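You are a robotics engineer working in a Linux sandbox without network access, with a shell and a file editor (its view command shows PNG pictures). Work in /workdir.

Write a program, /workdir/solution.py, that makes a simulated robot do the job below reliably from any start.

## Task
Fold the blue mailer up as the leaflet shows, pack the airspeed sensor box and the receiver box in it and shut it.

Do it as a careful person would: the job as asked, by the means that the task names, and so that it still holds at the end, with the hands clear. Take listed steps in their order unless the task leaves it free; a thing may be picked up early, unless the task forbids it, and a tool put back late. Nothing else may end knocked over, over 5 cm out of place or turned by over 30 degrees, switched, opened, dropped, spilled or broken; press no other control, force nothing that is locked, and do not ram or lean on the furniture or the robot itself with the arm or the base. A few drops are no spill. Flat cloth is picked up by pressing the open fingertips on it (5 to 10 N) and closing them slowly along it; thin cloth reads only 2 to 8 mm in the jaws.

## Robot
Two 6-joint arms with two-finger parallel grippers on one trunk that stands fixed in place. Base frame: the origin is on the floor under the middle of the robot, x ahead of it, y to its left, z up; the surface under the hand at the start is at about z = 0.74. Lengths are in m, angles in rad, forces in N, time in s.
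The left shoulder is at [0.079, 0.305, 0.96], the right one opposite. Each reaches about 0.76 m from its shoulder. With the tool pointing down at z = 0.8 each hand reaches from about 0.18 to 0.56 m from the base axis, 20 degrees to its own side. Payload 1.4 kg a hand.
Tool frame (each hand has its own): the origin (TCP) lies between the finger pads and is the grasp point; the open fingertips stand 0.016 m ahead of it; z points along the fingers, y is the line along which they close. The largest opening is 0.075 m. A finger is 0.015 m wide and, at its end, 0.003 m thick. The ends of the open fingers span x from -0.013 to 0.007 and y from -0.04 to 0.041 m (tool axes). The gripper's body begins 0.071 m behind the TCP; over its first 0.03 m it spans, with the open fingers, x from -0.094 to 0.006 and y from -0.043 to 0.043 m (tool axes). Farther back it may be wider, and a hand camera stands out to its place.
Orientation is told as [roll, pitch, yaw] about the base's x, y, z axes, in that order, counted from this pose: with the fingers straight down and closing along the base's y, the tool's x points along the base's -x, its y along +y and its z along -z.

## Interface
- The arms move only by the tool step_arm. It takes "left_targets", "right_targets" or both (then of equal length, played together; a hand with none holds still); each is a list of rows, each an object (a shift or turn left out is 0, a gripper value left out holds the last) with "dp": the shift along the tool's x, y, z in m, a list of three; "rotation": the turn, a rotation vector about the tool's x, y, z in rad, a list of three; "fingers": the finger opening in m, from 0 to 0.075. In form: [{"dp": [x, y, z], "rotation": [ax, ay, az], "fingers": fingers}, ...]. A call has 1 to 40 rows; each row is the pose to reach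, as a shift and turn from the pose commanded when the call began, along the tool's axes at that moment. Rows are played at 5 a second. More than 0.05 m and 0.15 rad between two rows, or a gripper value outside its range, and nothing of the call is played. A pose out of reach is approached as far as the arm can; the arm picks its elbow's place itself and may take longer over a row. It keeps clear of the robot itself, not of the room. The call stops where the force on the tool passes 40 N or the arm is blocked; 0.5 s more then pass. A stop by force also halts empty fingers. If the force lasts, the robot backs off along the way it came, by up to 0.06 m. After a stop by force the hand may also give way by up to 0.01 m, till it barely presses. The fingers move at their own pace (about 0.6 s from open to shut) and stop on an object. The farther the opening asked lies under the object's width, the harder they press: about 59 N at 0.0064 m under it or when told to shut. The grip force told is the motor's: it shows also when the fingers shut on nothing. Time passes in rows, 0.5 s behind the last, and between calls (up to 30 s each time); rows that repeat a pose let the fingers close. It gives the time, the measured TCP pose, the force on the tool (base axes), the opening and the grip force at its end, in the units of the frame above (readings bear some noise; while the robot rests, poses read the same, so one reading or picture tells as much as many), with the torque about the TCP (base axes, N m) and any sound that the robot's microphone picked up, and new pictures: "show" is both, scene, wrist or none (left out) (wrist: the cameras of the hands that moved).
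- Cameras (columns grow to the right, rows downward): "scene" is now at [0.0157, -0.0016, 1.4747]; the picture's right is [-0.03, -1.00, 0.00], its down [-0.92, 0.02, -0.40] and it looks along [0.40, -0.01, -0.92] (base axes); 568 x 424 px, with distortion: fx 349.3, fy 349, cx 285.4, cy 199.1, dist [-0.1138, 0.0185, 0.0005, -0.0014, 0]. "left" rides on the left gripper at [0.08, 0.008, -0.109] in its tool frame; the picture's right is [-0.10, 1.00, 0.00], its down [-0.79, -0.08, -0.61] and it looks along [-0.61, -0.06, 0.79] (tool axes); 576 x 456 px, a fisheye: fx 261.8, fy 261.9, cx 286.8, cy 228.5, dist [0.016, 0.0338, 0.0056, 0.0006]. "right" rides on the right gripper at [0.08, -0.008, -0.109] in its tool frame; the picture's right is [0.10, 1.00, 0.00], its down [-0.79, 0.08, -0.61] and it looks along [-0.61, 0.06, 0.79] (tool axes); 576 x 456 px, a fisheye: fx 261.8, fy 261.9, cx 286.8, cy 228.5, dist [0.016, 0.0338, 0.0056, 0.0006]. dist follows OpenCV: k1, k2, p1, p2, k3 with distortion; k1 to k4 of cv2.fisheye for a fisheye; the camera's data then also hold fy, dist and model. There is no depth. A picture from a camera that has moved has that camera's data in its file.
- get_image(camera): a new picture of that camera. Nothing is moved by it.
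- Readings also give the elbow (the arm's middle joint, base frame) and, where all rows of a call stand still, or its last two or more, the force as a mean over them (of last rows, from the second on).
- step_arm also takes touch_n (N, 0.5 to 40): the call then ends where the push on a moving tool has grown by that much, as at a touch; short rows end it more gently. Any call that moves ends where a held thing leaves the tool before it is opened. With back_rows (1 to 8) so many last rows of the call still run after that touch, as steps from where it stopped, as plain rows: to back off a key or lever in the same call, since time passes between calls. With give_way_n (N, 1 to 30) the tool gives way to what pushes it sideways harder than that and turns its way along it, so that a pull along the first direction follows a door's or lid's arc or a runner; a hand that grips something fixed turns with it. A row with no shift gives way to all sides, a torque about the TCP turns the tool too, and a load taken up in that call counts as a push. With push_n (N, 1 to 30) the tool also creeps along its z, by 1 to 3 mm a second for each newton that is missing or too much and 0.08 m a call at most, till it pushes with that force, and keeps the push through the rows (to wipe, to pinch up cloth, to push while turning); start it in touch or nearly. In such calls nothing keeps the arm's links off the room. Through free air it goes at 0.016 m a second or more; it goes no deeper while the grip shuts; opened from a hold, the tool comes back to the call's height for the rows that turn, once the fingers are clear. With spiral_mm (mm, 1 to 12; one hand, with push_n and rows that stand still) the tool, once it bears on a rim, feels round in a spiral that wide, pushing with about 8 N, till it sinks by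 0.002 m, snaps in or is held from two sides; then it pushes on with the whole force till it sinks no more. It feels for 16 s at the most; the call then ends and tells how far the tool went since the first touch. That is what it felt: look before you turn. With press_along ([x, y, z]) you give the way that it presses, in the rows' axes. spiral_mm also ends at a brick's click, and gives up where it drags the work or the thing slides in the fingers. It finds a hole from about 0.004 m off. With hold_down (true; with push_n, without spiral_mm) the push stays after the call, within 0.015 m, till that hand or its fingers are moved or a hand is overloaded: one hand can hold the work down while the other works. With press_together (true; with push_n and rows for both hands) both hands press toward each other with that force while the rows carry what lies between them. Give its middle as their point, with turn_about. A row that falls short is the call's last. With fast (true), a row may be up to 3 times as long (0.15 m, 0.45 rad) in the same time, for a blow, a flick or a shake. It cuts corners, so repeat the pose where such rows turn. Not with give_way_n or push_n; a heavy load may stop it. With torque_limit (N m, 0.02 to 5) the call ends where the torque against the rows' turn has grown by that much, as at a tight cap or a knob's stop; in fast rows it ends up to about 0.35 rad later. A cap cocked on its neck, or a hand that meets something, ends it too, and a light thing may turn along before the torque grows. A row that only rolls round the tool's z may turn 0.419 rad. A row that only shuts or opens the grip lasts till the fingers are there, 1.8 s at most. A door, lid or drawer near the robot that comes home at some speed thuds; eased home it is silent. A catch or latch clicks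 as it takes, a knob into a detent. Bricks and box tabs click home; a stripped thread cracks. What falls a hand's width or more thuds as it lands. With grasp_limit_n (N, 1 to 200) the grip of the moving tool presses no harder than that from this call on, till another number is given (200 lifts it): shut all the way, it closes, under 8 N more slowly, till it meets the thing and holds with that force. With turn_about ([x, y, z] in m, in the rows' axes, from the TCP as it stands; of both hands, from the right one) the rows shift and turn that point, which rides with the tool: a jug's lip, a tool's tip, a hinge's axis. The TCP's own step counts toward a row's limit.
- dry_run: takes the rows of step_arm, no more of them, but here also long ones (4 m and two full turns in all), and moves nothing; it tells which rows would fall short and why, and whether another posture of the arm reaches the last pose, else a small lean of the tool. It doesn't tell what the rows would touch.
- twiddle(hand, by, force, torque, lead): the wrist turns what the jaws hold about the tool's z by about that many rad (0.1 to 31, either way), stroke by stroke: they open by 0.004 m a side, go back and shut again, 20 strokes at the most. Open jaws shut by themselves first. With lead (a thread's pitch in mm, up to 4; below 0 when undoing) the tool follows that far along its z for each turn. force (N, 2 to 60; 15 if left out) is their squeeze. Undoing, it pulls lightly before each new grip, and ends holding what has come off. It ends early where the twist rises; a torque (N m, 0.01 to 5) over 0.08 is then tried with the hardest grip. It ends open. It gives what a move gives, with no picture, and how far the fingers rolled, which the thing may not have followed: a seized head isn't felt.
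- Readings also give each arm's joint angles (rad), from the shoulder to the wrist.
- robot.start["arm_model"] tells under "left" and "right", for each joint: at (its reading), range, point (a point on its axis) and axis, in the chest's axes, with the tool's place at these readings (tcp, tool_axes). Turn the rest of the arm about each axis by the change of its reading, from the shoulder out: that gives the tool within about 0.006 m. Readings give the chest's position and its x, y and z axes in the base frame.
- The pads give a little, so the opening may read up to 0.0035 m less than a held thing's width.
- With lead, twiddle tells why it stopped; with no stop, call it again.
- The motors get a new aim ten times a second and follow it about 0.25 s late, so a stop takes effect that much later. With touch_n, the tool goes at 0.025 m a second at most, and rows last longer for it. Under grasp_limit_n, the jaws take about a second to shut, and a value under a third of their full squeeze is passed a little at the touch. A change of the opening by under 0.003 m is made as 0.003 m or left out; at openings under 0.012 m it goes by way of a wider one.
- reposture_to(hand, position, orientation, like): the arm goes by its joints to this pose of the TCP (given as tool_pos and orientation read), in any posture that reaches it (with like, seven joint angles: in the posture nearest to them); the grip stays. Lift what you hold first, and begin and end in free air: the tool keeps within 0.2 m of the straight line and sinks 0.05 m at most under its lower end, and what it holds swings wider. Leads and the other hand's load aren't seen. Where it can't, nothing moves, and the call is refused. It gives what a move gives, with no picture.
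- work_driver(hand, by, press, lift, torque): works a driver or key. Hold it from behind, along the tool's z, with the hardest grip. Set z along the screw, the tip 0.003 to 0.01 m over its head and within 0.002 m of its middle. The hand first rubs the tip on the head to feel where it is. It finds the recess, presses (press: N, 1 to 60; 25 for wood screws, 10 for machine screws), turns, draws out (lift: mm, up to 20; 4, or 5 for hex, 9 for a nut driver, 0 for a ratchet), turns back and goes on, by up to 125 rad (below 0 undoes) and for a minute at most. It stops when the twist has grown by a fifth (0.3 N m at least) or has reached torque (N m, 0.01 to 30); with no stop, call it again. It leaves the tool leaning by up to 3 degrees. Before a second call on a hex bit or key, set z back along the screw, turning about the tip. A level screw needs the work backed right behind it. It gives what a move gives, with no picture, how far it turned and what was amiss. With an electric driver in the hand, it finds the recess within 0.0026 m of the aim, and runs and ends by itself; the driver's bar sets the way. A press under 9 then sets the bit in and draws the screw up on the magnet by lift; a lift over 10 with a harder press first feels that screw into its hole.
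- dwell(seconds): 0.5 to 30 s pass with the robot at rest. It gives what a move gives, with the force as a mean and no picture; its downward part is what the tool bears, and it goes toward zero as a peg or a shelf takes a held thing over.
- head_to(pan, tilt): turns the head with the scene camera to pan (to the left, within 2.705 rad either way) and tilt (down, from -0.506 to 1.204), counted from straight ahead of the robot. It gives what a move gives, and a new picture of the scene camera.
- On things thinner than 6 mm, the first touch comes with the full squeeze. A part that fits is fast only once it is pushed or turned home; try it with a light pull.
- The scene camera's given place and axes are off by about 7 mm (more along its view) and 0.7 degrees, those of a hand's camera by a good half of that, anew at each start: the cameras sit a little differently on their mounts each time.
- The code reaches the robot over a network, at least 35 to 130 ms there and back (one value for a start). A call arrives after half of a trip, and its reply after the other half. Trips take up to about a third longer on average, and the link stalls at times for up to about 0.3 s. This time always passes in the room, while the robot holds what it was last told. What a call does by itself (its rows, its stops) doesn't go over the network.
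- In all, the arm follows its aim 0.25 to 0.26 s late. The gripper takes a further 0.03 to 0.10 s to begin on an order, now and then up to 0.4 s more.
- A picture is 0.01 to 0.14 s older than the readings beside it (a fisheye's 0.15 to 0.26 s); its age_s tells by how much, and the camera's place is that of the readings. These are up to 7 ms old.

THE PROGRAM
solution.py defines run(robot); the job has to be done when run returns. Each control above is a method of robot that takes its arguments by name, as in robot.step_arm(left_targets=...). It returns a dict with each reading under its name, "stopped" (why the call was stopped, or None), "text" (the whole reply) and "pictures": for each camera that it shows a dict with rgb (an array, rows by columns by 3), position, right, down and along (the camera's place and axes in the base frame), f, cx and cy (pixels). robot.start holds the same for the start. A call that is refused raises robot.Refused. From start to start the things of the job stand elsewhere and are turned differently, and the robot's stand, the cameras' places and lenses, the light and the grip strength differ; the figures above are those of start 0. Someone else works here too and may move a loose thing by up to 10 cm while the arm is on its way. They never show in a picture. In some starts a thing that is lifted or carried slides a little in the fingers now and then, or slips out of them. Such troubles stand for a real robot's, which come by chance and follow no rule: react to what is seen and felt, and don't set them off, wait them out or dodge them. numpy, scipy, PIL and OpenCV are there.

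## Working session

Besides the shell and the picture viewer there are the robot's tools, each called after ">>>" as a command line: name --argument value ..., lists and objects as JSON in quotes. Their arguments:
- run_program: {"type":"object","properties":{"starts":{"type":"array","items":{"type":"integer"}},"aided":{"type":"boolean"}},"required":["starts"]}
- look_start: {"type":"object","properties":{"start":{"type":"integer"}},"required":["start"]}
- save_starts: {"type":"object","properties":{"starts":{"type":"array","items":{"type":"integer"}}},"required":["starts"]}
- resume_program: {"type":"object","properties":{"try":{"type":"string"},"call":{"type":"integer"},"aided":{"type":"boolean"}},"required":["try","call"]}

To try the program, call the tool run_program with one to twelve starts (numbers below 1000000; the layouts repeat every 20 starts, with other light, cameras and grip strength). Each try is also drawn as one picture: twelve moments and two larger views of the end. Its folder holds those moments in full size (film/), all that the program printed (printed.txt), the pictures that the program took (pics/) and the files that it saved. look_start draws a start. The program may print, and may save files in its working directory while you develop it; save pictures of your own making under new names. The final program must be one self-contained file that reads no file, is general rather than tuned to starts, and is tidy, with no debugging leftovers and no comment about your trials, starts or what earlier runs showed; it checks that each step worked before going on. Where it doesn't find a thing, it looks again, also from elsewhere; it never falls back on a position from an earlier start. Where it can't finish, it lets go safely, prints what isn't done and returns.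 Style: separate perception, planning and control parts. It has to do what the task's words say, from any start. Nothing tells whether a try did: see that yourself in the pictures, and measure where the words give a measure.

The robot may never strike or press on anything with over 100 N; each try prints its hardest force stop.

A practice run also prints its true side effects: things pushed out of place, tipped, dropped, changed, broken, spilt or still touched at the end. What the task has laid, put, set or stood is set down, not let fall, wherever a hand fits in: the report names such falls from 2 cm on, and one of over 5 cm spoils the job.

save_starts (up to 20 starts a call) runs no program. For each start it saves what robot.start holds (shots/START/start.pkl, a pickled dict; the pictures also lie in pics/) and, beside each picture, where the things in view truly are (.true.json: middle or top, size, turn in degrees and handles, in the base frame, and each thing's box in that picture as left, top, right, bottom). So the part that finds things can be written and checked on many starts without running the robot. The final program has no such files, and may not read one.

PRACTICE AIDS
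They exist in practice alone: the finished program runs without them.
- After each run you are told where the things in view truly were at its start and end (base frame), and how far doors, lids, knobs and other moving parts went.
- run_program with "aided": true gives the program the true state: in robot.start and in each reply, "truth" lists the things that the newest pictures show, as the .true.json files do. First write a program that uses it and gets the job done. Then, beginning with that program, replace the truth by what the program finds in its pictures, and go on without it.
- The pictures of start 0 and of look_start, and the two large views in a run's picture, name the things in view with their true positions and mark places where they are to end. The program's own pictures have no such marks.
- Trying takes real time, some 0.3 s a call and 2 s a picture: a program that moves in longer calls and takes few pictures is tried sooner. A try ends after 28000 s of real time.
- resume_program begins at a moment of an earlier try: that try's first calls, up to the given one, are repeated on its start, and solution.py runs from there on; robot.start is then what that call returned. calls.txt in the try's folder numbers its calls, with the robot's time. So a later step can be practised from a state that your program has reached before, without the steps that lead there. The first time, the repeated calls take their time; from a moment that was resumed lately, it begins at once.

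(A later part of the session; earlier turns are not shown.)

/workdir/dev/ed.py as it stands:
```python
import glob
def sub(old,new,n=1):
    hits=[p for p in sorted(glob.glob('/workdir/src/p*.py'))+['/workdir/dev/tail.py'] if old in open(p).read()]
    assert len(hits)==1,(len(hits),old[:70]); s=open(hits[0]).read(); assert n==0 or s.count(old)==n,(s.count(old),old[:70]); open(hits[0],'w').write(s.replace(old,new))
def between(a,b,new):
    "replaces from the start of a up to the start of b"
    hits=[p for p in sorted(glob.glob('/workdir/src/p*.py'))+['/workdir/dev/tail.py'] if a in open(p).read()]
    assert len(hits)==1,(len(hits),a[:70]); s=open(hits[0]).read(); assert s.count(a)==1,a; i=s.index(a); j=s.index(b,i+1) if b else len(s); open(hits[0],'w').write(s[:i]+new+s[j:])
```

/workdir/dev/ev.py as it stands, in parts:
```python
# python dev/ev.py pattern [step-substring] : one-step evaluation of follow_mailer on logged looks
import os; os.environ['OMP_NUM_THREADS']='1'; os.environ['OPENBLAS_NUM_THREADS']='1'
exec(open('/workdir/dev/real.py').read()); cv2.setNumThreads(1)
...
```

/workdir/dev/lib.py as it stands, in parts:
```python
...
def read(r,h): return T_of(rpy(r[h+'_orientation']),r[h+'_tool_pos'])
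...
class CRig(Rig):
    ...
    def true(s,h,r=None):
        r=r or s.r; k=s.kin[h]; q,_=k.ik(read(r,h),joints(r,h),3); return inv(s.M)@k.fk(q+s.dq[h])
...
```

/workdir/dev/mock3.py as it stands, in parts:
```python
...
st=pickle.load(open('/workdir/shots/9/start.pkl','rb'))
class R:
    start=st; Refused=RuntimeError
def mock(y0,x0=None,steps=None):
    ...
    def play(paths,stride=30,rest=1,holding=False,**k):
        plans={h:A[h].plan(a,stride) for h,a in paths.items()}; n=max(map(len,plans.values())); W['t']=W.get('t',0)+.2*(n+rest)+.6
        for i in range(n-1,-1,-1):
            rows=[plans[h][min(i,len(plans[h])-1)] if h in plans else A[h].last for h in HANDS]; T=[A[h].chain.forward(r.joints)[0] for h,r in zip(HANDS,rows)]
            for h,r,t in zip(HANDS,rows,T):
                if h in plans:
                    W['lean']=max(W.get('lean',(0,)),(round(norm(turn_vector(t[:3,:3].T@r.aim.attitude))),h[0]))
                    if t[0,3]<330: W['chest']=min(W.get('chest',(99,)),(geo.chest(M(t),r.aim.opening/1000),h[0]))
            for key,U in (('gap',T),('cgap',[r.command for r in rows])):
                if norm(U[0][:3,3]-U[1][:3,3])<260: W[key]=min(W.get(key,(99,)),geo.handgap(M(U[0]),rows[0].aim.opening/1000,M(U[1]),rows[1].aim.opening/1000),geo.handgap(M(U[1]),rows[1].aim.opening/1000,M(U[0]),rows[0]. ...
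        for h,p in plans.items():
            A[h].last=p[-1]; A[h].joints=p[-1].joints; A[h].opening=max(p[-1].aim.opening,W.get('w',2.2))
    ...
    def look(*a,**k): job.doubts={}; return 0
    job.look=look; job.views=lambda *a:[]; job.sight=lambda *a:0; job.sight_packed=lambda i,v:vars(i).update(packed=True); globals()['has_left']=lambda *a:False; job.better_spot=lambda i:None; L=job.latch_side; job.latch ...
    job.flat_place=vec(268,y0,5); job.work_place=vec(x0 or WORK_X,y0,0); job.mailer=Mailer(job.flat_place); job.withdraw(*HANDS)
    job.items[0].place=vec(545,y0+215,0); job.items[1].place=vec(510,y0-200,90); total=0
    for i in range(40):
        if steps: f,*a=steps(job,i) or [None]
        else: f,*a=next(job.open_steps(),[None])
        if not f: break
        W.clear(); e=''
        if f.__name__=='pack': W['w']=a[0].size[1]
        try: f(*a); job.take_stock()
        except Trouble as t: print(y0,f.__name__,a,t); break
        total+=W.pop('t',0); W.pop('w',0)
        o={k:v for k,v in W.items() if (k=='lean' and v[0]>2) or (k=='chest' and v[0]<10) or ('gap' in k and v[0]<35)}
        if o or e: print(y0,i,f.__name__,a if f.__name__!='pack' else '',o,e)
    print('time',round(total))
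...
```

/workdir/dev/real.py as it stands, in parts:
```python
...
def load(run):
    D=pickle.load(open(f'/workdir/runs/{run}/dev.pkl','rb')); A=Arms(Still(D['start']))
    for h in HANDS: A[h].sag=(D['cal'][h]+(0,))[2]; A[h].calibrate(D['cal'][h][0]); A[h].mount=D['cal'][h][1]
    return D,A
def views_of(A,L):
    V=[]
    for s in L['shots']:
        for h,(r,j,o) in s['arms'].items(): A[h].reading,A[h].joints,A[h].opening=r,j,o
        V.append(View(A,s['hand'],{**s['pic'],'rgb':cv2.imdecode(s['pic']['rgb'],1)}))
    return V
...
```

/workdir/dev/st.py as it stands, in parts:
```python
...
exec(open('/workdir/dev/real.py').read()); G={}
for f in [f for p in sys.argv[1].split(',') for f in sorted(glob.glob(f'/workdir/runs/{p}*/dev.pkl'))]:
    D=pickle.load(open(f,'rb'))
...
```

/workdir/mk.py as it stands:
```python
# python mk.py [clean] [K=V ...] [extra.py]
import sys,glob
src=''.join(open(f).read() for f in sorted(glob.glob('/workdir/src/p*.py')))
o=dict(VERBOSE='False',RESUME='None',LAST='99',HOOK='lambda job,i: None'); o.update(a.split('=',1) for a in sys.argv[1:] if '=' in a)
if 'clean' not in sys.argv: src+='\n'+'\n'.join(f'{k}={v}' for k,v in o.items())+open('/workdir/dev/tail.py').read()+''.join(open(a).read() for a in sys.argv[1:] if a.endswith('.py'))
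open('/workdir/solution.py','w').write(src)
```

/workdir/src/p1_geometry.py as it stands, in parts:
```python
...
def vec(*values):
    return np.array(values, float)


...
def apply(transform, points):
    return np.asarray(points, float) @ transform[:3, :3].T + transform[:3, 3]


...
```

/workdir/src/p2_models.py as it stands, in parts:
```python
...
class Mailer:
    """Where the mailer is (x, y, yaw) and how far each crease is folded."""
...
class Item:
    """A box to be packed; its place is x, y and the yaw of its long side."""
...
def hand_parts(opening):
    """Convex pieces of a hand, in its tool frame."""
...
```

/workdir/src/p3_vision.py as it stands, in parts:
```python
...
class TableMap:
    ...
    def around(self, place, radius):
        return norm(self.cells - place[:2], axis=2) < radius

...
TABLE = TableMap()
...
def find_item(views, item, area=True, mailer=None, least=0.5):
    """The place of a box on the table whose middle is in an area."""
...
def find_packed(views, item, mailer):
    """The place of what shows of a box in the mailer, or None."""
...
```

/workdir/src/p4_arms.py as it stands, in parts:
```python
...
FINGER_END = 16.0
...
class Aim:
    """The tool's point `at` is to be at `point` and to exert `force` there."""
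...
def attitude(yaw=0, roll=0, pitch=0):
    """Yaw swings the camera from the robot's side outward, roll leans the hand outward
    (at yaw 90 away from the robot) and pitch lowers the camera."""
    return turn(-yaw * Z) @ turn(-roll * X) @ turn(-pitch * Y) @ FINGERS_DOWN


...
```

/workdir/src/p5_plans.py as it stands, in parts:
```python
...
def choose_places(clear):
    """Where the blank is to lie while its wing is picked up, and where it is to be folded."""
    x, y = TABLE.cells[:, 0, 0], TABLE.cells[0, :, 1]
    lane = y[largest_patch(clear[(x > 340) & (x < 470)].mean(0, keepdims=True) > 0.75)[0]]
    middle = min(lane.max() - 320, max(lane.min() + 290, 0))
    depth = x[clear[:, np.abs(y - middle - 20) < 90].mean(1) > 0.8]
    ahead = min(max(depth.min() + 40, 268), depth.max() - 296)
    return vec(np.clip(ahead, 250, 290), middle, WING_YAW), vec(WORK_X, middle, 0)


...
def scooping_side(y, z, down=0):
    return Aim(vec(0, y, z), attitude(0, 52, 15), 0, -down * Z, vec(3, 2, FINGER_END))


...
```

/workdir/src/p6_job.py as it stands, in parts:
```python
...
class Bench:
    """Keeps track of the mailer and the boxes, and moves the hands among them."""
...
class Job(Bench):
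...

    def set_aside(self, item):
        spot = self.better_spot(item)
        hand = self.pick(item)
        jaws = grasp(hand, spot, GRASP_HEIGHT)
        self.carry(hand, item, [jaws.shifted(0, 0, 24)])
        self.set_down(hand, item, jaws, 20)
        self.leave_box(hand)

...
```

```bash
cd /workdir; sed -e "s/^        for h,p in plans.items():\$/        if os.environ.get('V') and CUR[0]==os.environ['V']: print('   ',{h:np.round(apply(inv(job.mailer.pose),p[-1].aim.point)).tolist() for h,p in plans.items()},W.pop('gap',None),W.pop('cgap',None))\n        for h,p in plans.items():/" -e "s/        W.clear(); e=''/        W.clear(); e=''; CUR[0]=f.__name__/" -e "s/^class R:/CUR=['']\nclass R:/" dev/mock3.py > dev/mock4.py; V=fold_side python dev/mock4.py 20 | head -48
```

```text
20.0 0 pry_wing [] {'gap': (22, 'root-', 'root-')} 
20.0 2 fold_front_wall [] {'gap': (18, 'fin-', 'root-')} 
    {'right': [5.0, -46.0, 103.0]} (73, 'body', 'body') (72, 'body', 'body')
    {'right': [5.0, -46.0, 28.0]} (73, 'root-', 'fin+') (71, 'root-', 'fin+')
    {'right': [5.0, -46.0, 5.0]} None None
    {'left': [-6.0, 236.0, 30.0]} None None
    {'left': [-6.0, 224.0, 0.0]} (99,) None
    {'left': [-6.0, 240.0, 80.0]} (99,) None
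    {'right': [5.0, -46.0, 5.0]} None None
    {'left': [0.0, 238.0, 8.0]} None None
    {'left': [0.0, 190.0, 53.0]} (99,) None
    {'left': [-20.0, 82.0, 109.0]} (48, 'root+', 'tip-') (78, 'root+', 'tip-')
    {'left': [-20.0, 59.0, 93.0]} (37, 'root+', 'tip-') (55, 'root+', 'tip-')
    {'left': [-20.0, 53.0, 75.0]} (39, 'fin-', 'root+') (41, 'root+', 'tip-')
    {'left': [-20.0, 55.0, 58.0]} (39, 'fin-', 'root+') (45, 'root+', 'tip-')
    {'left': [-20.0, 62.0, 44.0]} (39, 'fin-', 'root+') (58, 'root-', 'fin+')
    {'left': [-20.0, 70.0, 36.0]} (37, 'root+', 'body') (54, 'root+', 'body')
    {'left': [-20.0, 82.0, 17.0]} (19, 'body', 'root+') (46, 'body', 'fin+')
    {'right': [5.0, -42.0, 25.0], 'left': [-20.0, 88.0, 17.0]} (24, 'body', 'root+') (27, 'body', 'root-')
    {'left': [-20.0, 88.0, 17.0]} (38, 'body', 'root+') (40, 'body', 'root+')
    {'left': [-20.0, 90.0, 36.0]} (40, 'body', 'root+') (41, 'body', 'root+')
    {'left': [-20.0, 90.0, 36.0]} (40, 'body', 'root+') (41, 'body', 'root+')
    {'left': [-20.0, 90.0, 36.0]} (40, 'body', 'root+') (41, 'body', 'root+')
    {'left': [-20.0, 90.0, 36.0]} (40, 'body', 'root+') (42, 'body', 'root+')
    {'left': [-20.0, 90.0, 36.0]} (40, 'body', 'root+') (45, 'body', 'root-')
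    {'left': [-20.0, 90.0, 36.0]} (40, 'body', 'root+') (52, 'body', 'body')
    {'left': [-20.0, 90.0, 36.0]} (40, 'body', 'root+') (58, 'body', 'root+')
    {'left': [-20.0, 90.0, 36.0]} (40, 'body', 'root+') (57, 'root-', 'root-')
    {'left': [-20.0, 90.0, 36.0]} (40, 'body', 'root+') (61, 'root-', 'body')
    {'left': [-20.0, 90.0, 36.0]} (40, 'body', 'root+') (41, 'body', 'root+')
    {'left': [-20.0, 90.0, 36.0]} (40, 'body', 'root+') (41, 'body', 'root+')
    {'left': [-20.0, 90.0, 36.0]} (40, 'body', 'root+') (41, 'body', 'root+')
    {'left': [-20.0, 90.0, 36.0]} (40, 'body', 'root+') (41, 'body', 'root+')
    {'left': [-20.0, 90.0, 36.0]} (40, 'body', 'root+') (42, 'body', 'root+')
    {'left': [-20.0, 90.0, 36.0]} (40, 'body', 'root+') (58, 'body', 'root+')
    {'left': [-20.0, 90.0, 36.0]} (40, 'body', 'root+') (57, 'root-', 'root-')
    {'left': [-20.0, 90.0, 36.0]} (40, 'body', 'root+') (61, 'root-', 'body')
    {'left': [-20.0, 90.0, 36.0]} (40, 'body', 'root+') (62, 'root-', 'body')
    {'left': [-20.0, 90.0, 36.0]} (40, 'body', 'root+') (63, 'motor', 'root+')
    {'left': [-20.0, 90.0, 36.0]} (40, 'body', 'root+') (41, 'body', 'root+')
    {'left': [-20.0, 90.0, 36.0]} (40, 'body', 'root+') (41, 'body', 'root+')
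    {'left': [-20.0, 90.0, 36.0]} (40, 'body', 'root+') (41, 'body', 'root+')
    {'left': [-20.0, 90.0, 36.0]} (40, 'body', 'root+') (41, 'body', 'root+')
    {'left': [-20.0, 90.0, 36.0]} (40, 'body', 'root+') (42, 'body', 'root+')
    {'left': [-20.0, 90.0, 36.0]} (40, 'body', 'root+') (45, 'body', 'root-')
    {'left': [-20.0, 90.0, 36.0]} (40, 'body', 'root+') (52, 'body', 'body')
    {'left': [-20.0, 90.0, 36.0]} (40, 'body', 'root+') (58, 'body', 'root+')
    {'left': [-20.0, 90.0, 36.0]} (40, 'body', 'root+') (57, 'root-', 'root-')Exception ignored on flushing sys.stdout:
BrokenPipeError: [Errno 32] Broken pipe
```

```bash
cd /workdir; cat > tmp/t1.py <<'EOF'
exec(open('/workdir/dev/real.py').read())
import json
D=pickle.load(open('/workdir/runs/105_start21/dev.pkl','rb')); T={}
for L in D['looks'][:12]:
    T.update(L['truth'])
for k,t in T.items():
    if not k.startswith('blue mailer '): print(k,{a:b for a,b in t.items() if a in('centre','size','yaw','top')})
# hand clearance profile
for roll in (52,48,44,40):
    a=Aim(vec(0,234,1),attitude(0,roll,15),0,vec(0,0,0),vec(3,2,FINGER_END))
    P=[]
    for part in hand_parts(0):
        c=apply(a.tool,part); P+= [c[i]+t*(c[j]-c[i]) for i in range(len(c)) for j in range(i) for t in np.linspace(0,1,30)]
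    P=np.array(P); print(roll,[(y,round(P[P[:,1]>y][:,2].min())) for y in (280,300,310,320,330,340,350,360,380)])
EOF
python tmp/t1.py
```

```text
blue mailer {'centre': [0.273, -0.02, 0.742], 'size': [0.186, 0.113, 0.003], 'yaw': -85.0}
airspeed sensor box {'centre': [0.468, 0.168, 0.749], 'size': [0.076, 0.048, 0.019], 'yaw': -36.0}
receiver box {'centre': [0.489, -0.219, 0.749], 'size': [0.064, 0.042, 0.018], 'yaw': 60.0}
trailing edge strip {'centre': [0.317, 0.312, 0.76], 'size': [0.306, 0.038, 0.013], 'yaw': 0.0}
leading edge strip {'centre': [0.317, 0.375, 0.765], 'size': [0.306, 0.018, 0.023], 'yaw': 0.0}
mailer leaflet {'centre': [0.677, -0.115, 0.873], 'size': [0.42, 0.193, 0.265], 'yaw': -89.0}
strip holder {'centre': [0.317, 0.38, 0.75], 'size': [0.196, 0.22, 0.02], 'yaw': -90.0}
52 [(280, 20), (300, 20), (310, 20), (320, 20), (330, 24), (340, 32), (350, 40), (360, 48), (380, 76)]
48 [(280, 25), (300, 26), (310, 26), (320, 26), (330, 33), (340, 41), (350, 50), (360, 59), (380, 91)]
44 [(280, 29), (300, 32), (310, 32), (320, 32), (330, 41), (340, 52), (350, 62), (360, 88), (380, 108)]
40 [(280, 33), (300, 38), (310, 38), (320, 40), (330, 52), (340, 64), (350, 76), (360, 104), (380, 128)]
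```

```bash
cd /workdir; cat > tmp/t1.py <<'EOF'
import glob,json
for s in range(20):
    T={}
    for f in glob.glob(f'/workdir/shots/{s}/**/*.true.json',recursive=True):
        j=json.load(open(f)); j=j if isinstance(j,list) else j.get('things',j)
        for t in j: T[t['name']]=t
    print(s,[(k[:10],[round(1000*v) for v in t.get('centre',t.get('top',[0,0]))[:2]]) for k,t in T.items() if not k.startswith('blue mailer ')])
EOF
python tmp/t1.py
```

```text
0 [('blue maile', [315, -169]), ('airspeed s', [493, 107]), ('receiver b', [515, -366]), ('spruce str', [367, 372]), ('carbon tub', [367, 412]), ('leading ed', [367, 325]), ('strip hold', [367, 330]), ('trailing e', [367, 262]), ('battery pa', [357, -515]), ('clamp bar', [337, -665]), ('autopilot', [462, -515])]
1 [('blue maile', [238, -30]), ('airspeed s', [468, 168]), ('receiver b', [489, -219]), ('carbon tub', [317, 462]), ('spruce str', [317, 422]), ('leading ed', [317, 375]), ('strip hold', [317, 380]), ('battery pa', [307, -465]), ('trailing e', [317, 312]), ('clamp bar', [287, -615]), ('autopilot', [412, -465]), ('satellite ', [502, -465]), ('wing panel', [620, 715]), ('antenna ho', [502, -465])]
2 [('blue maile', [246, 100]), ('airspeed s', [509, 387]), ('receiver b', [483, -153]), ('clamp bar', [287, -465]), ('satellite ', [502, -315]), ('autopilot', [412, -315]), ('battery pa', [307, -315]), ('antenna ho', [502, -315]), ('peg strip', [287, -615])]
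3 [('blue maile', [306, 28]), ('airspeed s', [511, 203]), ('receiver b', [500, -211]), ('carbon tub', [367, 562]), ('spruce str', [367, 522]), ('leading ed', [367, 475]), ('strip hold', [367, 480]), ('trailing e', [367, 412]), ('clamp bar', [337, -515]), ('battery pa', [357, -365]), ('autopilot', [462, -365]), ('peg strip', [337, -665]), ('satellite ', [552, -365])]
4 [('blue maile', [261, 84]), ('airspeed s', [381, 366]), ('receiver b', [450, -150]), ('clamp bar', [287, -465]), ('battery pa', [307, -315]), ('autopilot', [412, -315]), ('satellite ', [502, -315]), ('peg strip', [287, -615])]
5 [('blue maile', [263, 73]), ('airspeed s', [463, 262]), ('receiver b', [350, -213]), ('trailing e', [317, 412]), ('leading ed', [317, 475])]
6 [('blue maile', [351, -69]), ('airspeed s', [612, 164]), ('receiver b', [599, -231]), ('leading ed', [417, 425]), ('spruce str', [417, 472]), ('strip hold', [417, 430]), ('carbon tub', [417, 512]), ('trailing e', [417, 362]), ('battery pa', [407, -415])]
7 [('blue maile', [422, 48]), ('airspeed s', [621, 273]), ('receiver b', [667, -115]), ('leading ed', [467, 475]), ('spruce str', [467, 522]), ('trailing e', [467, 412]), ('strip hold', [467, 480]), ('carbon tub', [467, 562])]
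8 [('blue maile', [273, 13]), ('airspeed s', [512, 215]), ('receiver b', [420, -215]), ('carbon tub', [317, 512]), ('spruce str', [317, 472]), ('leading ed', [317, 425]), ('strip hold', [317, 430]), ('trailing e', [317, 362]), ('battery pa', [307, -415]), ('clamp bar', [287, -565]), ('autopilot', [412, -415]), ('satellite ', [502, -415]), ('antenna ho', [502, -415]), ('peg strip', [287, -715])]
9 [('blue maile', [315, -36]), ('airspeed s', [467, 218]), ('receiver b', [572, -236]), ('carbon tub', [367, 462]), ('spruce str', [367, 422]), ('leading ed', [367, 375]), ('battery pa', [357, -465]), ('strip hold', [367, 380]), ('trailing e', [367, 312]), ('clamp bar', [337, -615]), ('autopilot', [462, -465]), ('satellite ', [552, -465]), ('peg strip', [337, -765]), ('antenna ho', [552, -465])]
10 [('blue maile', [247, -39]), ('airspeed s', [432, 213]), ('receiver b', [446, -272]), ('battery pa', [307, -465]), ('clamp bar', [287, -615]), ('autopilot', [412, -465])]
11 [('blue maile', [281, -110]), ('airspeed s', [466, 136]), ('receiver b', [516, -346]), ('carbon tub', [317, 412]), ('spruce str', [317, 372]), ('leading ed', [317, 325]), ('strip hold', [317, 330]), ('trailing e', [317, 262])]
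12 [('blue maile', [314, -46]), ('airspeed s', [536, 44]), ('receiver b', [479, -325]), ('leading ed', [367, 375]), ('spruce str', [367, 422]), ('carbon tub', [367, 462]), ('strip hold', [367, 380]), ('trailing e', [367, 312])]
13 [('blue maile', [303, -125]), ('airspeed s', [562, 166]), ('receiver b', [518, -350]), ('leading ed', [367, 375]), ('spruce str', [367, 422]), ('carbon tub', [367, 462]), ('strip hold', [367, 380]), ('trailing e', [367, 312])]
14 [('blue maile', [280, 36]), ('airspeed s', [553, 279]), ('receiver b', [566, -58]), ('carbon tub', [367, 562]), ('spruce str', [367, 522]), ('leading ed', [367, 475]), ('strip hold', [367, 480]), ('trailing e', [367, 412])]
15 [('blue maile', [323, -9]), ('airspeed s', [541, 203]), ('receiver b', [473, -257]), ('leading ed', [367, 475]), ('spruce str', [367, 522]), ('carbon tub', [367, 562]), ('strip hold', [367, 480]), ('trailing e', [367, 412]), ('battery pa', [357, -365])]
16 [('blue maile', [330, 63]), ('airspeed s', [540, 311]), ('receiver b', [476, -178]), ('clamp bar', [387, -465]), ('peg strip', [387, -615]), ('battery pa', [407, -315]), ('autopilot', [512, -315]), ('trailing e', [417, 462])]
17 [('blue maile', [272, -145]), ('airspeed s', [479, 151]), ('receiver b', [523, -323]), ('carbon tub', [367, 412]), ('spruce str', [367, 372]), ('leading ed', [367, 325]), ('strip hold', [367, 330]), ('trailing e', [367, 262]), ('battery pa', [357, -515])]
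18 [('blue maile', [402, -87]), ('airspeed s', [616, 204]), ('receiver b', [595, -215]), ('carbon tub', [467, 462]), ('spruce str', [467, 422]), ('leading ed', [467, 375]), ('strip hold', [467, 380]), ('trailing e', [467, 312])]
19 [('blue maile', [287, 49]), ('airspeed s', [513, 283]), ('receiver b', [457, -190]), ('carbon tub', [367, 562]), ('spruce str', [367, 522]), ('leading ed', [367, 475]), ('clamp bar', [337, -515]), ('battery pa', [357, -365]), ('strip hold', [367, 480]), ('trailing e', [367, 412]), ('autopilot', [462, -365]), ('peg strip', [337, -665]), ('satellite ', [552, -365]), ('antenna ho', [552, -365])]
```

View /workdir/start0/pics/000_scene.png

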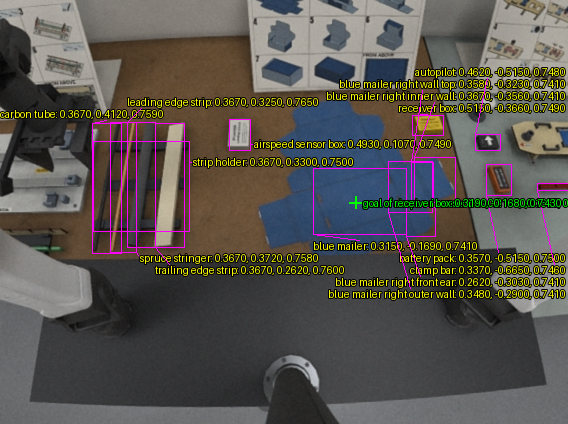

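```bash
cd /workdir; cat > tmp/e1.py <<'EOF'
import sys; sys.path.insert(0,'/workdir/dev')
from ed import *
sub('lane.max() - 320','lane.max() - 328')
sub('attitude(0, 52, 15), 0, -down * Z, vec(3, 2, FINGER_END))','attitude(0, np.interp(y, (214, 234), (52, 43)), 15), 0, -down * Z, vec(3, 2, FINGER_END))')
EOF
python tmp/e1.py; python mk.py; python dev/mock3.py -100,60
cat > tmp/t2.py <<'EOF'
import os; os.environ['OMP_NUM_THREADS']='1'
exec(open('/workdir/dev/real.py').read()); cv2.setNumThreads(1)
from multiprocessing import Pool
ITEMS=Bench.__init__
def one(f):
    run=f.split('/')[-2]; D,A=load(run); V=[]; T={}; out=[]
    for L in D['looks']:
        if L['step']=='survey': V+=views_of(A,L); T.update(L['truth'])
    items=[Item("airspeed sensor box", "white", vec(76, 48, 19)), Item("receiver box", "yellow", vec(64, 42, 18))]
    for it in items:
        t=T[it.name]; p=apply(D['G'],1000*np.array(t['centre']))[:2]
        try: pl=find_item(V,it); it.place=pl; out.append((pl[:2]-p).round(1).tolist())
        except Trouble: out.append('LOST')
    for L in D['looks']:
        if L['step'].startswith(('pack','set_aside')) and len(L['shots'])==1 and 'result' not in L:
            it=items['yellow' in L['step']]; t=L['truth'].get(it.name)
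            if not t: continue
            p=apply(D['G'],1000*np.array(t['centre']))[:2]; W=views_of(A,L); m=Mailer(*L['prior'])
            if t['centre'][2]>0.7515 and norm(p-m.place[:2])<100:
                r=find_packed(W,it,m); out.append(('P',it.colour[0],None if r is None else (r[:2]-p).round().tolist()))
            else:
                try: out.append((it.colour[0],(find_item(W,it,TABLE.around(p,130)&D['clear'],least=.35)[:2]-p).round().tolist()))
                except Trouble: out.append((it.colour[0],'LOST'))
    return run,out
with Pool(2) as P:
    for r in P.imap(one,[f for p in sys.argv[1].split(',') for f in sorted(glob.glob(f'/workdir/runs/{p}*/dev.pkl'))]): print(r[0],str(r[1]).replace('.0','').replace("'",'').replace(', ',','))
EOF
python tmp/t2.py 105; ls runs | tail -60 | tr '\n' ' '
```

```text
-100.0 0 pry_wing [] {'gap': (22, 'root-', 'root-'), 'cgap': (32, 'body', 'fin-')} 
-100.0 1 fold_back_wall [] {'lean': (3, 'r')} 
-100.0 2 fold_front_wall [] {'lean': (3, 'r'), 'gap': (18, 'fin-', 'root-')} 
-100.0 3 fold_ears ['right'] {'lean': (3, 'r')} 
-100.0 4 fold_ears ['left'] {'lean': (3, 'r')} 
-100.0 5 straighten_walls ['left'] {'lean': (3, 'r')} 
-100.0 6 fold_side ['left'] {'lean': (3, 'r'), 'gap': (19, 'body', 'root+'), 'cgap': (27, 'body', 'root-')} 
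-100.0 7 fold_side ['right'] {'lean': (3, 'r'), 'gap': (19, 'body', 'root-'), 'cgap': (27, 'body', 'root+')} 
-100.0 8 fold_wing ['left'] {'lean': (3, 'r'), 'gap': (17, 'tip+', 'body')} 
-100.0 9 fold_wing ['right'] {'lean': (3, 'r'), 'gap': (17, 'tip-', 'body')} 
-100.0 10 pack  {'lean': (3, 'r')} 
-100.0 11 pack  {'lean': (3, 'r')} 
-100.0 12 fold_tuck [] {'lean': (9, 'r')} 
-100.0 13 shut_lid [] {'lean': (3, 'r')} 
time 891
60.0 0 pry_wing [] {'gap': (22, 'root-', 'root-')} 
60.0 1 fold_back_wall [] {'lean': (6, 'l')} 
60.0 2 fold_front_wall [] {'gap': (18, 'fin-', 'root-'), 'cgap': (34, 'tip+', 'root-')} 
60.0 6 fold_side ['left'] {'gap': (19, 'body', 'root+'), 'cgap': (27, 'body', 'root-')} 
60.0 7 fold_side ['right'] {'gap': (19, 'body', 'root-'), 'cgap': (27, 'body', 'root+')} 
60.0 8 fold_wing ['left'] {'gap': (17, 'tip+', 'body')} 
60.0 9 fold_wing ['right'] {'gap': (17, 'tip-', 'body')} 
60.0 12 fold_tuck [] {'lean': (10, 'l')} 
time 891
105_start19 [[0.8,2.4],[0.8,-0],(y,[3,-2]),(y,[2,0])]
105_start20 [[5.9,-0.7],[1.6,-1.2],(w,[7,2]),(w,[7,-0])]
105_start21 [[0.7,-0.5],[-0.6,-0.5],(w,[3,-0]),(w,[3,-2]),(y,[0,0]),(y,[-1,1]),(w,[2,1]),(w,[5,-1]),(P,w,[10,-1]),(y,[1,-2]),(y,[1,-3]),(P,y,[6,-0])]
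105_start22 [[2.3,4.6],[0.4,2.1],(y,[1,1]),(y,[-0,1]),(w,[-1,2]),(w,[1,-1]),(P,w,[7,-2]),(y,[0,1]),(y,[1,1]),(P,y,[11,5])]
105_start23 [[3.1,-1.3],[0.2,-0.3],(w,[3,-2]),(w,[3,0]),(y,[1,-3]),(y,[1,-3])]
105_start24 [[0.5,1.3],[-0.8,-1.1],(w,[-2,-3]),(w,[-1,-5]),(y,[0,-1]),(y,[-1,-0]),(w,[-3,-3]),(w,[-2,-7]),(P,w,[10,-1]),(y,[-1,-2]),(y,[1,-3]),(P,y,[7,0])]
105_start25 [[1.6,0.4],[-0.6,-1.1],(y,[-0,-2]),(y,[-0,-1]),(w,[3,2]),(w,[3,1])]
105_start26 [[4.7,1.8],[3,0.7],(w,[4,1]),(w,[6,-0]),(P,w,[10,-2]),(y,[5,1]),(y,[4,-1]),(y,[4,-1]),(y,[3,0]),(y,[4,-1]),(y,[2,-1]),(y,[4,-1]),(y,[4,-1])]
080_start0 080_start12 080_start2 080_start7 081_start0 081_start12 081_start2 081_start7 082_start7 083_start0 083_start12 083_start2 083_start7 084_start0 084_start10 084_start3 084_start5 085_start10 086_start11 086_start14 086_start5 086_start8 087_start11 087_start15 087_start17 087_start8 088_start1 088_start4 088_start6 088_start9 089_start1 089_start4 089_start6 089_start9 090_start13 090_start16 090_start18 090_start9 091_start9 092_start9 093_start16 094_start16 095_start16 096_start16 097_start16 098_start16 099_start16 100_start16 101_start16 102_start16 103_start16 104_start16 105_start19 105_start20 105_start21 105_start22 105_start23 105_start24 105_start25 105_start26 
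```

>>> run_program --starts '[27,28,29,30,31,32,33,34,35,36,37,38]' --aided true

```text
start 27: the program ran to its end; ended at 959 s after 477 calls; force stops 0; side effects: none; picture: runs/106_start27/film.png
truly, at the start (base frame, m): blue mailer middle [0.422, 0.048, 0.741], turned -83.0 degrees; airspeed sensor box middle [0.621, 0.273, 0.749], turned 85.0 degrees; blue mailer inside top [0.426, 0.048, 0.743], turned -83.0 degrees; receiver box middle [0.667, -0.115, 0.749], turned 167.0 degrees; clamp bar middle [0.437, -0.515, 0.746], turned -90.0 degrees; battery pack middle [0.457, -0.365, 0.75], turned -86.0 degrees; leading edge strip middle [0.467, 0.475, 0.765], turned 0.0 degrees; spruce stringer middle [0.467, 0.522, 0.758], turned 0.0 degrees; carbon tube middle [0.467, 0.562, 0.759], turned 0.0 degrees; strip holder middle [0.467, 0.48, 0.75], turned -90.0 degrees; trailing edge strip middle [0.467, 0.412, 0.76], turned 0.0 degrees; peg strip middle [0.437, -0.665, 0.749], turned -90.0 degrees; blue mailer left inner wall middle [0.399, 0.241, 0.741], turned to 0.0 degrees (shut 90.0, open 0.0); autopilot middle [0.562, -0.365, 0.748], turned -180.0 degrees; blue mailer left wall top middle [0.403, 0.207, 0.741], turned to 0.0 degrees (shut 90.0, open 0.0); blue mailer left front ear middle [0.322, 0.152, 0.741], turned to -0.0 degrees (shut 90.0, open 0.0)
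truly, at the end (base frame, m): blue mailer middle [0.404, 0.021, 0.741], turned -92.0 degrees; airspeed sensor box middle [0.404, 0.052, 0.752], turned 0.0 degrees; blue mailer inside top [0.408, 0.021, 0.743], turned -92.0 degrees; receiver box middle [0.667, -0.115, 0.749], turned 167.0 degrees; blue mailer left wall top middle [0.407, 0.111, 0.805], turned to 79.5 degrees (shut 90.0, open 0.0); blue mailer right wall top middle [0.401, -0.069, 0.805], turned to 80.4 degrees (shut 90.0, open 0.0); blue mailer left lid wing middle [0.443, 0.1, 0.861], turned to 95.4 degrees (shut 90.0, open 0.0); blue mailer right lid wing middle [0.438, -0.059, 0.861], turned to 97.4 degrees (shut 90.0, open 0.0); blue mailer left outer wall middle [0.407, 0.114, 0.773], turned to 89.6 degrees (shut 90.0, open 0.0); blue mailer right outer wall middle [0.401, -0.073, 0.773], turned to 89.6 degrees (shut 90.0, open 0.0); blue mailer left inner wall middle [0.407, 0.107, 0.775], turned to 99.8 degrees (shut 90.0, open 0.0); blue mailer right inner wall middle [0.401, -0.065, 0.775], turned to 98.9 degrees (shut 90.0, open 0.0); blue mailer front wall middle [0.347, 0.023, 0.773], turned to 89.5 degrees (shut 90.0, open 0.0); blue mailer lid middle [0.463, 0.019, 0.859], turned to -1.4 degrees (shut 90.0, open 0.0); blue mailer tuck flap middle [0.467, 0.019, 0.942], turned to -1.1 degrees (shut 90.0, open 0.0); blue mailer back wall middle [0.461, 0.019, 0.773], turned to 89.3 degrees (shut 90.0, open 0.0)
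truly, parts that move: blue mailer left inner wall turns from 90 (shut) to 0 (open) degrees: 0 at the start, 0 to 110 on the way, 99.8 at the end; blue mailer left wall top turns from 90 (shut) to 0 (open) degrees: 0 at the start, 0 to 86.8 on the way, 79.5 at the end; blue mailer left front ear turns from 90 (shut) to 0 (open) degrees: -0 at the start, -9.3 to 163.2 on the way, 89.5 at the end; blue mailer left outer wall turns from 90 (shut) to 0 (open) degrees: -0 at the start, -0 to 91.2 on the way, 89.6 at the end; blue mailer right front ear turns from 90 (shut) to 0 (open) degrees: -0 at the start, -9.3 to 161.9 on the way, 89.5 at the end; blue mailer right inner wall turns from 90 (shut) to 0 (open) degrees: 0 at the start, 0 to 107 on the way, 98.9 at the end; blue mailer front wall turns from 90 (shut) to 0 (open) degrees: 0 at the start, -0.1 to 139.4 on the way, 89.5 at the end; blue mailer right wall top turns from 90 (shut) to 0 (open) degrees: 0 at the start, -0.2 to 99.3 on the way, 80.4 at the end
survey @0 (421 47 7) 
drag_mailer @36 (305 22 5) 
drag_mailer @42 (282 16 5) 
pry_wing @48 (282 16 5) lW=10
fold_back_wall @61 (409 20 -1) lW=3 B=83 L=1 F=35
fold_front_wall @109 (409 20 -1) B=84 F=82
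fold_ears right @137 (409 20 -1) B=73 F=75 rBE=93 rFE=97
fold_ears left @163 (409 20 -1) B=75 F=75 lBE=94 lFE=98
straighten_walls left @189 (410 20 -1) B=84 F=84
  look 254  TRUE rFE=80 EST rFE=96
fold_side left @207 (406 22 -2) B=87 F=87 lO=90
fold_side right @254 (402 21 -2) rO=90
fold_wing left @292 (403 21 -2) lW=95 L=-2
fold_wing right @317 (403 21 -2) L=-2 rW=97
pack white @343 (403 21 -2) 
pack (receiver box): the receiver box has moved
pack yellow @365 (403 21 -2) lW=95 L=-1 rW=97 T=-1
pack (receiver box): the receiver box has moved
pack yellow @393 (403 21 -2) lW=95 L=-1 rW=97 T=-1
pack (receiver box): the receiver box has moved
pack yellow @421 (403 21 -2) lW=95 L=-1 rW=97 T=-1
pack (receiver box): the receiver box has moved
pack yellow @449 (403 21 -2) lW=95 L=-1 rW=97 T=-1
pack yellow @477 
FAILED 477 Trouble('pack (receiver box) does not succeed')

start 28: the program ran to its end; ended at 918 s after 430 calls; force stops 0; side effects: none; picture: runs/106_start28/film.png
truly, at the start (base frame, m): blue mailer middle [0.273, 0.013, 0.741], turned -97.0 degrees; airspeed sensor box middle [0.512, 0.215, 0.749], turned 42.0 degrees; blue mailer inside top [0.277, 0.013, 0.743], turned -97.0 degrees; receiver box middle [0.42, -0.215, 0.749], turned 17.0 degrees; carbon tube middle [0.317, 0.512, 0.759], turned 0.0 degrees; spruce stringer middle [0.317, 0.472, 0.758], turned 0.0 degrees; blue mailer right back ear middle [0.345, -0.112, 0.741], turned to 0.0 degrees (shut 90.0, open 0.0); leading edge strip middle [0.317, 0.425, 0.765], turned 0.0 degrees; blue mailer right outer wall middle [0.257, -0.111, 0.741], turned to -0.0 degrees (shut 90.0, open 0.0); blue mailer right wall top middle [0.253, -0.145, 0.741], turned to 0.0 degrees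 (shut 90.0, open 0.0); strip holder middle [0.317, 0.43, 0.75], turned -90.0 degrees; blue mailer back wall middle [0.361, 0.002, 0.741], turned to -0.0 degrees (shut 90.0, open 0.0); blue mailer right inner wall middle [0.249, -0.179, 0.741], turned to 0.0 degrees (shut 90.0, open 0.0); blue mailer right lid wing middle [0.433, -0.113, 0.741], turned to 0.0 degrees (shut 90.0, open 0.0); blue mailer right front ear middle [0.173, -0.09, 0.741], turned to -0.0 degrees (shut 90.0, open 0.0); blue mailer lid middle [0.446, -0.009, 0.741], turned to -0.0 degrees (shut 90.0, open 0.0)
truly, at the end (base frame, m): blue mailer right wall top middle [0.411, -0.089, 0.805], turned to 80.4 degrees (shut 90.0, open 0.0); blue mailer left wall top middle [0.412, 0.091, 0.805], turned to 80.5 degrees (shut 90.0, open 0.0); blue mailer right outer wall middle [0.411, -0.092, 0.773], turned to 89.6 degrees (shut 90.0, open 0.0); blue mailer right inner wall middle [0.411, -0.085, 0.775], turned to 98.8 degrees (shut 90.0, open 0.0); blue mailer left outer wall middle [0.412, 0.095, 0.773], turned to 89.6 degrees (shut 90.0, open 0.0); blue mailer left inner wall middle [0.412, 0.088, 0.775], turned to 98.8 degrees (shut 90.0, open 0.0); blue mailer lid middle [0.411, 0.001, 0.802], turned to 91.2 degrees (shut 90.0, open 0.0); blue mailer front wall middle [0.354, 0.001, 0.773], turned to 89.2 degrees (shut 90.0, open 0.0); trailing edge strip middle [0.317, 0.362, 0.76], turned 0.0 degrees; battery pack middle [0.307, -0.415, 0.75], turned -86.0 degrees; leading edge strip middle [0.317, 0.425, 0.765], turned 0.0 degrees; autopilot middle [0.412, -0.415, 0.748], turned -180.0 degrees; strip holder middle [0.317, 0.43, 0.75], turned -90.0 degrees; spruce stringer middle [0.317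, 0.472, 0.758], turned 0.0 degrees; antenna holder middle [0.502, -0.415, 0.75], turned -90.0 degrees; carbon tube middle [0.317, 0.512, 0.759], turned 0.0 degrees
truly, parts that move: blue mailer right back ear turns from 90 (shut) to 0 (open) degrees: 0 at the start, -13.8 to 157.7 on the way, 89.5 at the end; blue mailer right outer wall turns from 90 (shut) to 0 (open) degrees: -0 at the start, -9.2 to 90.5 on the way, 89.6 at the end; blue mailer right wall top turns from 90 (shut) to 0 (open) degrees: 0 at the start, -0.1 to 98.8 on the way, 80.4 at the end; blue mailer back wall turns from 90 (shut) to 0 (open) degrees: -0 at the start, -0 to 91.2 on the way, 91.2 at the end; blue mailer right inner wall turns from 90 (shut) to 0 (open) degrees: 0 at the start, 0 to 106.9 on the way, 98.8 at the end; blue mailer right lid wing turns from 90 (shut) to 0 (open) degrees: 0 at the start, 0 to 168 on the way, 100.7 at the end; blue mailer right front ear turns from 90 (shut) to 0 (open) degrees: -0 at the start, -14.8 to 166.8 on the way, 89.5 at the end; blue mailer lid turns from 90 (shut) to 0 (open) degrees: -0 at the start, -7.4 to 91.2 on the way, 91.2 at the end
survey @0 (274 12 -7) 
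drag_mailer @36 (269 7 3) 
set_aside white @42 (268 7 3) 
set_aside yellow @55 (268 7 3) 
pry_wing @68 (269 7 3) lW=11
fold_back_wall @81 (409 -0 0) lW=1 B=84 L=1 F=33
fold_front_wall @129 (410 0 1) B=84 F=85
fold_ears right @157 (410 0 1) B=73 F=78 rBE=95 rFE=100
fold_ears left @183 (410 -0 1) B=73 F=76 lBE=92 lFE=98
straighten_walls left @209 (410 -0 1) B=84 F=85
  look 267  TRUE rFE=92 EST rFE=98
fold_side left @227 (407 2 0) B=89 F=88 lO=90
fold_side right @267 (405 2 1) rO=90
fold_wing left @305 (405 1 1) lW=97 L=-1
fold_wing right @330 (405 2 1) L=-1 rW=101
pack white @356 (405 1 1) 
pack yellow @378 (406 2 1) 
fold_tuck @400 (407 1 0) L=4 T=42
shut_lid @414 (411 1 0) L=87 T=93
DONE 430 t918

start 29: the program ran to its end; ended at 1152 s after 543 calls; force stops 0; side effects: none; picture: runs/106_start29/film.png
truly, at the start (base frame, m): blue mailer middle [0.315, -0.036, 0.741], turned -68.0 degrees; airspeed sensor box middle [0.467, 0.218, 0.749], turned -48.0 degrees; blue mailer inside top [0.319, -0.035, 0.743], turned -68.0 degrees; receiver box middle [0.572, -0.236, 0.749], turned -75.0 degrees; clamp bar middle [0.337, -0.615, 0.746], turned -90.0 degrees; battery pack middle [0.357, -0.465, 0.75], turned -86.0 degrees; carbon tube middle [0.367, 0.462, 0.759], turned 0.0 degrees; autopilot middle [0.462, -0.465, 0.748], turned -180.0 degrees; spruce stringer middle [0.367, 0.422, 0.758], turned 0.0 degrees; leading edge strip middle [0.367, 0.375, 0.765], turned 0.0 degrees; strip holder middle [0.367, 0.38, 0.75], turned -90.0 degrees; trailing edge strip middle [0.367, 0.312, 0.76], turned 0.0 degrees; satellite antenna middle [0.552, -0.465, 0.773], turned -90.0 degrees; peg strip middle [0.337, -0.765, 0.749], turned -90.0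 degrees; antenna holder middle [0.552, -0.465, 0.75], turned -90.0 degrees; blue mailer right inner wall middle [0.387, -0.217, 0.741], turned to 0.0 degrees (shut 90.0, open 0.0)
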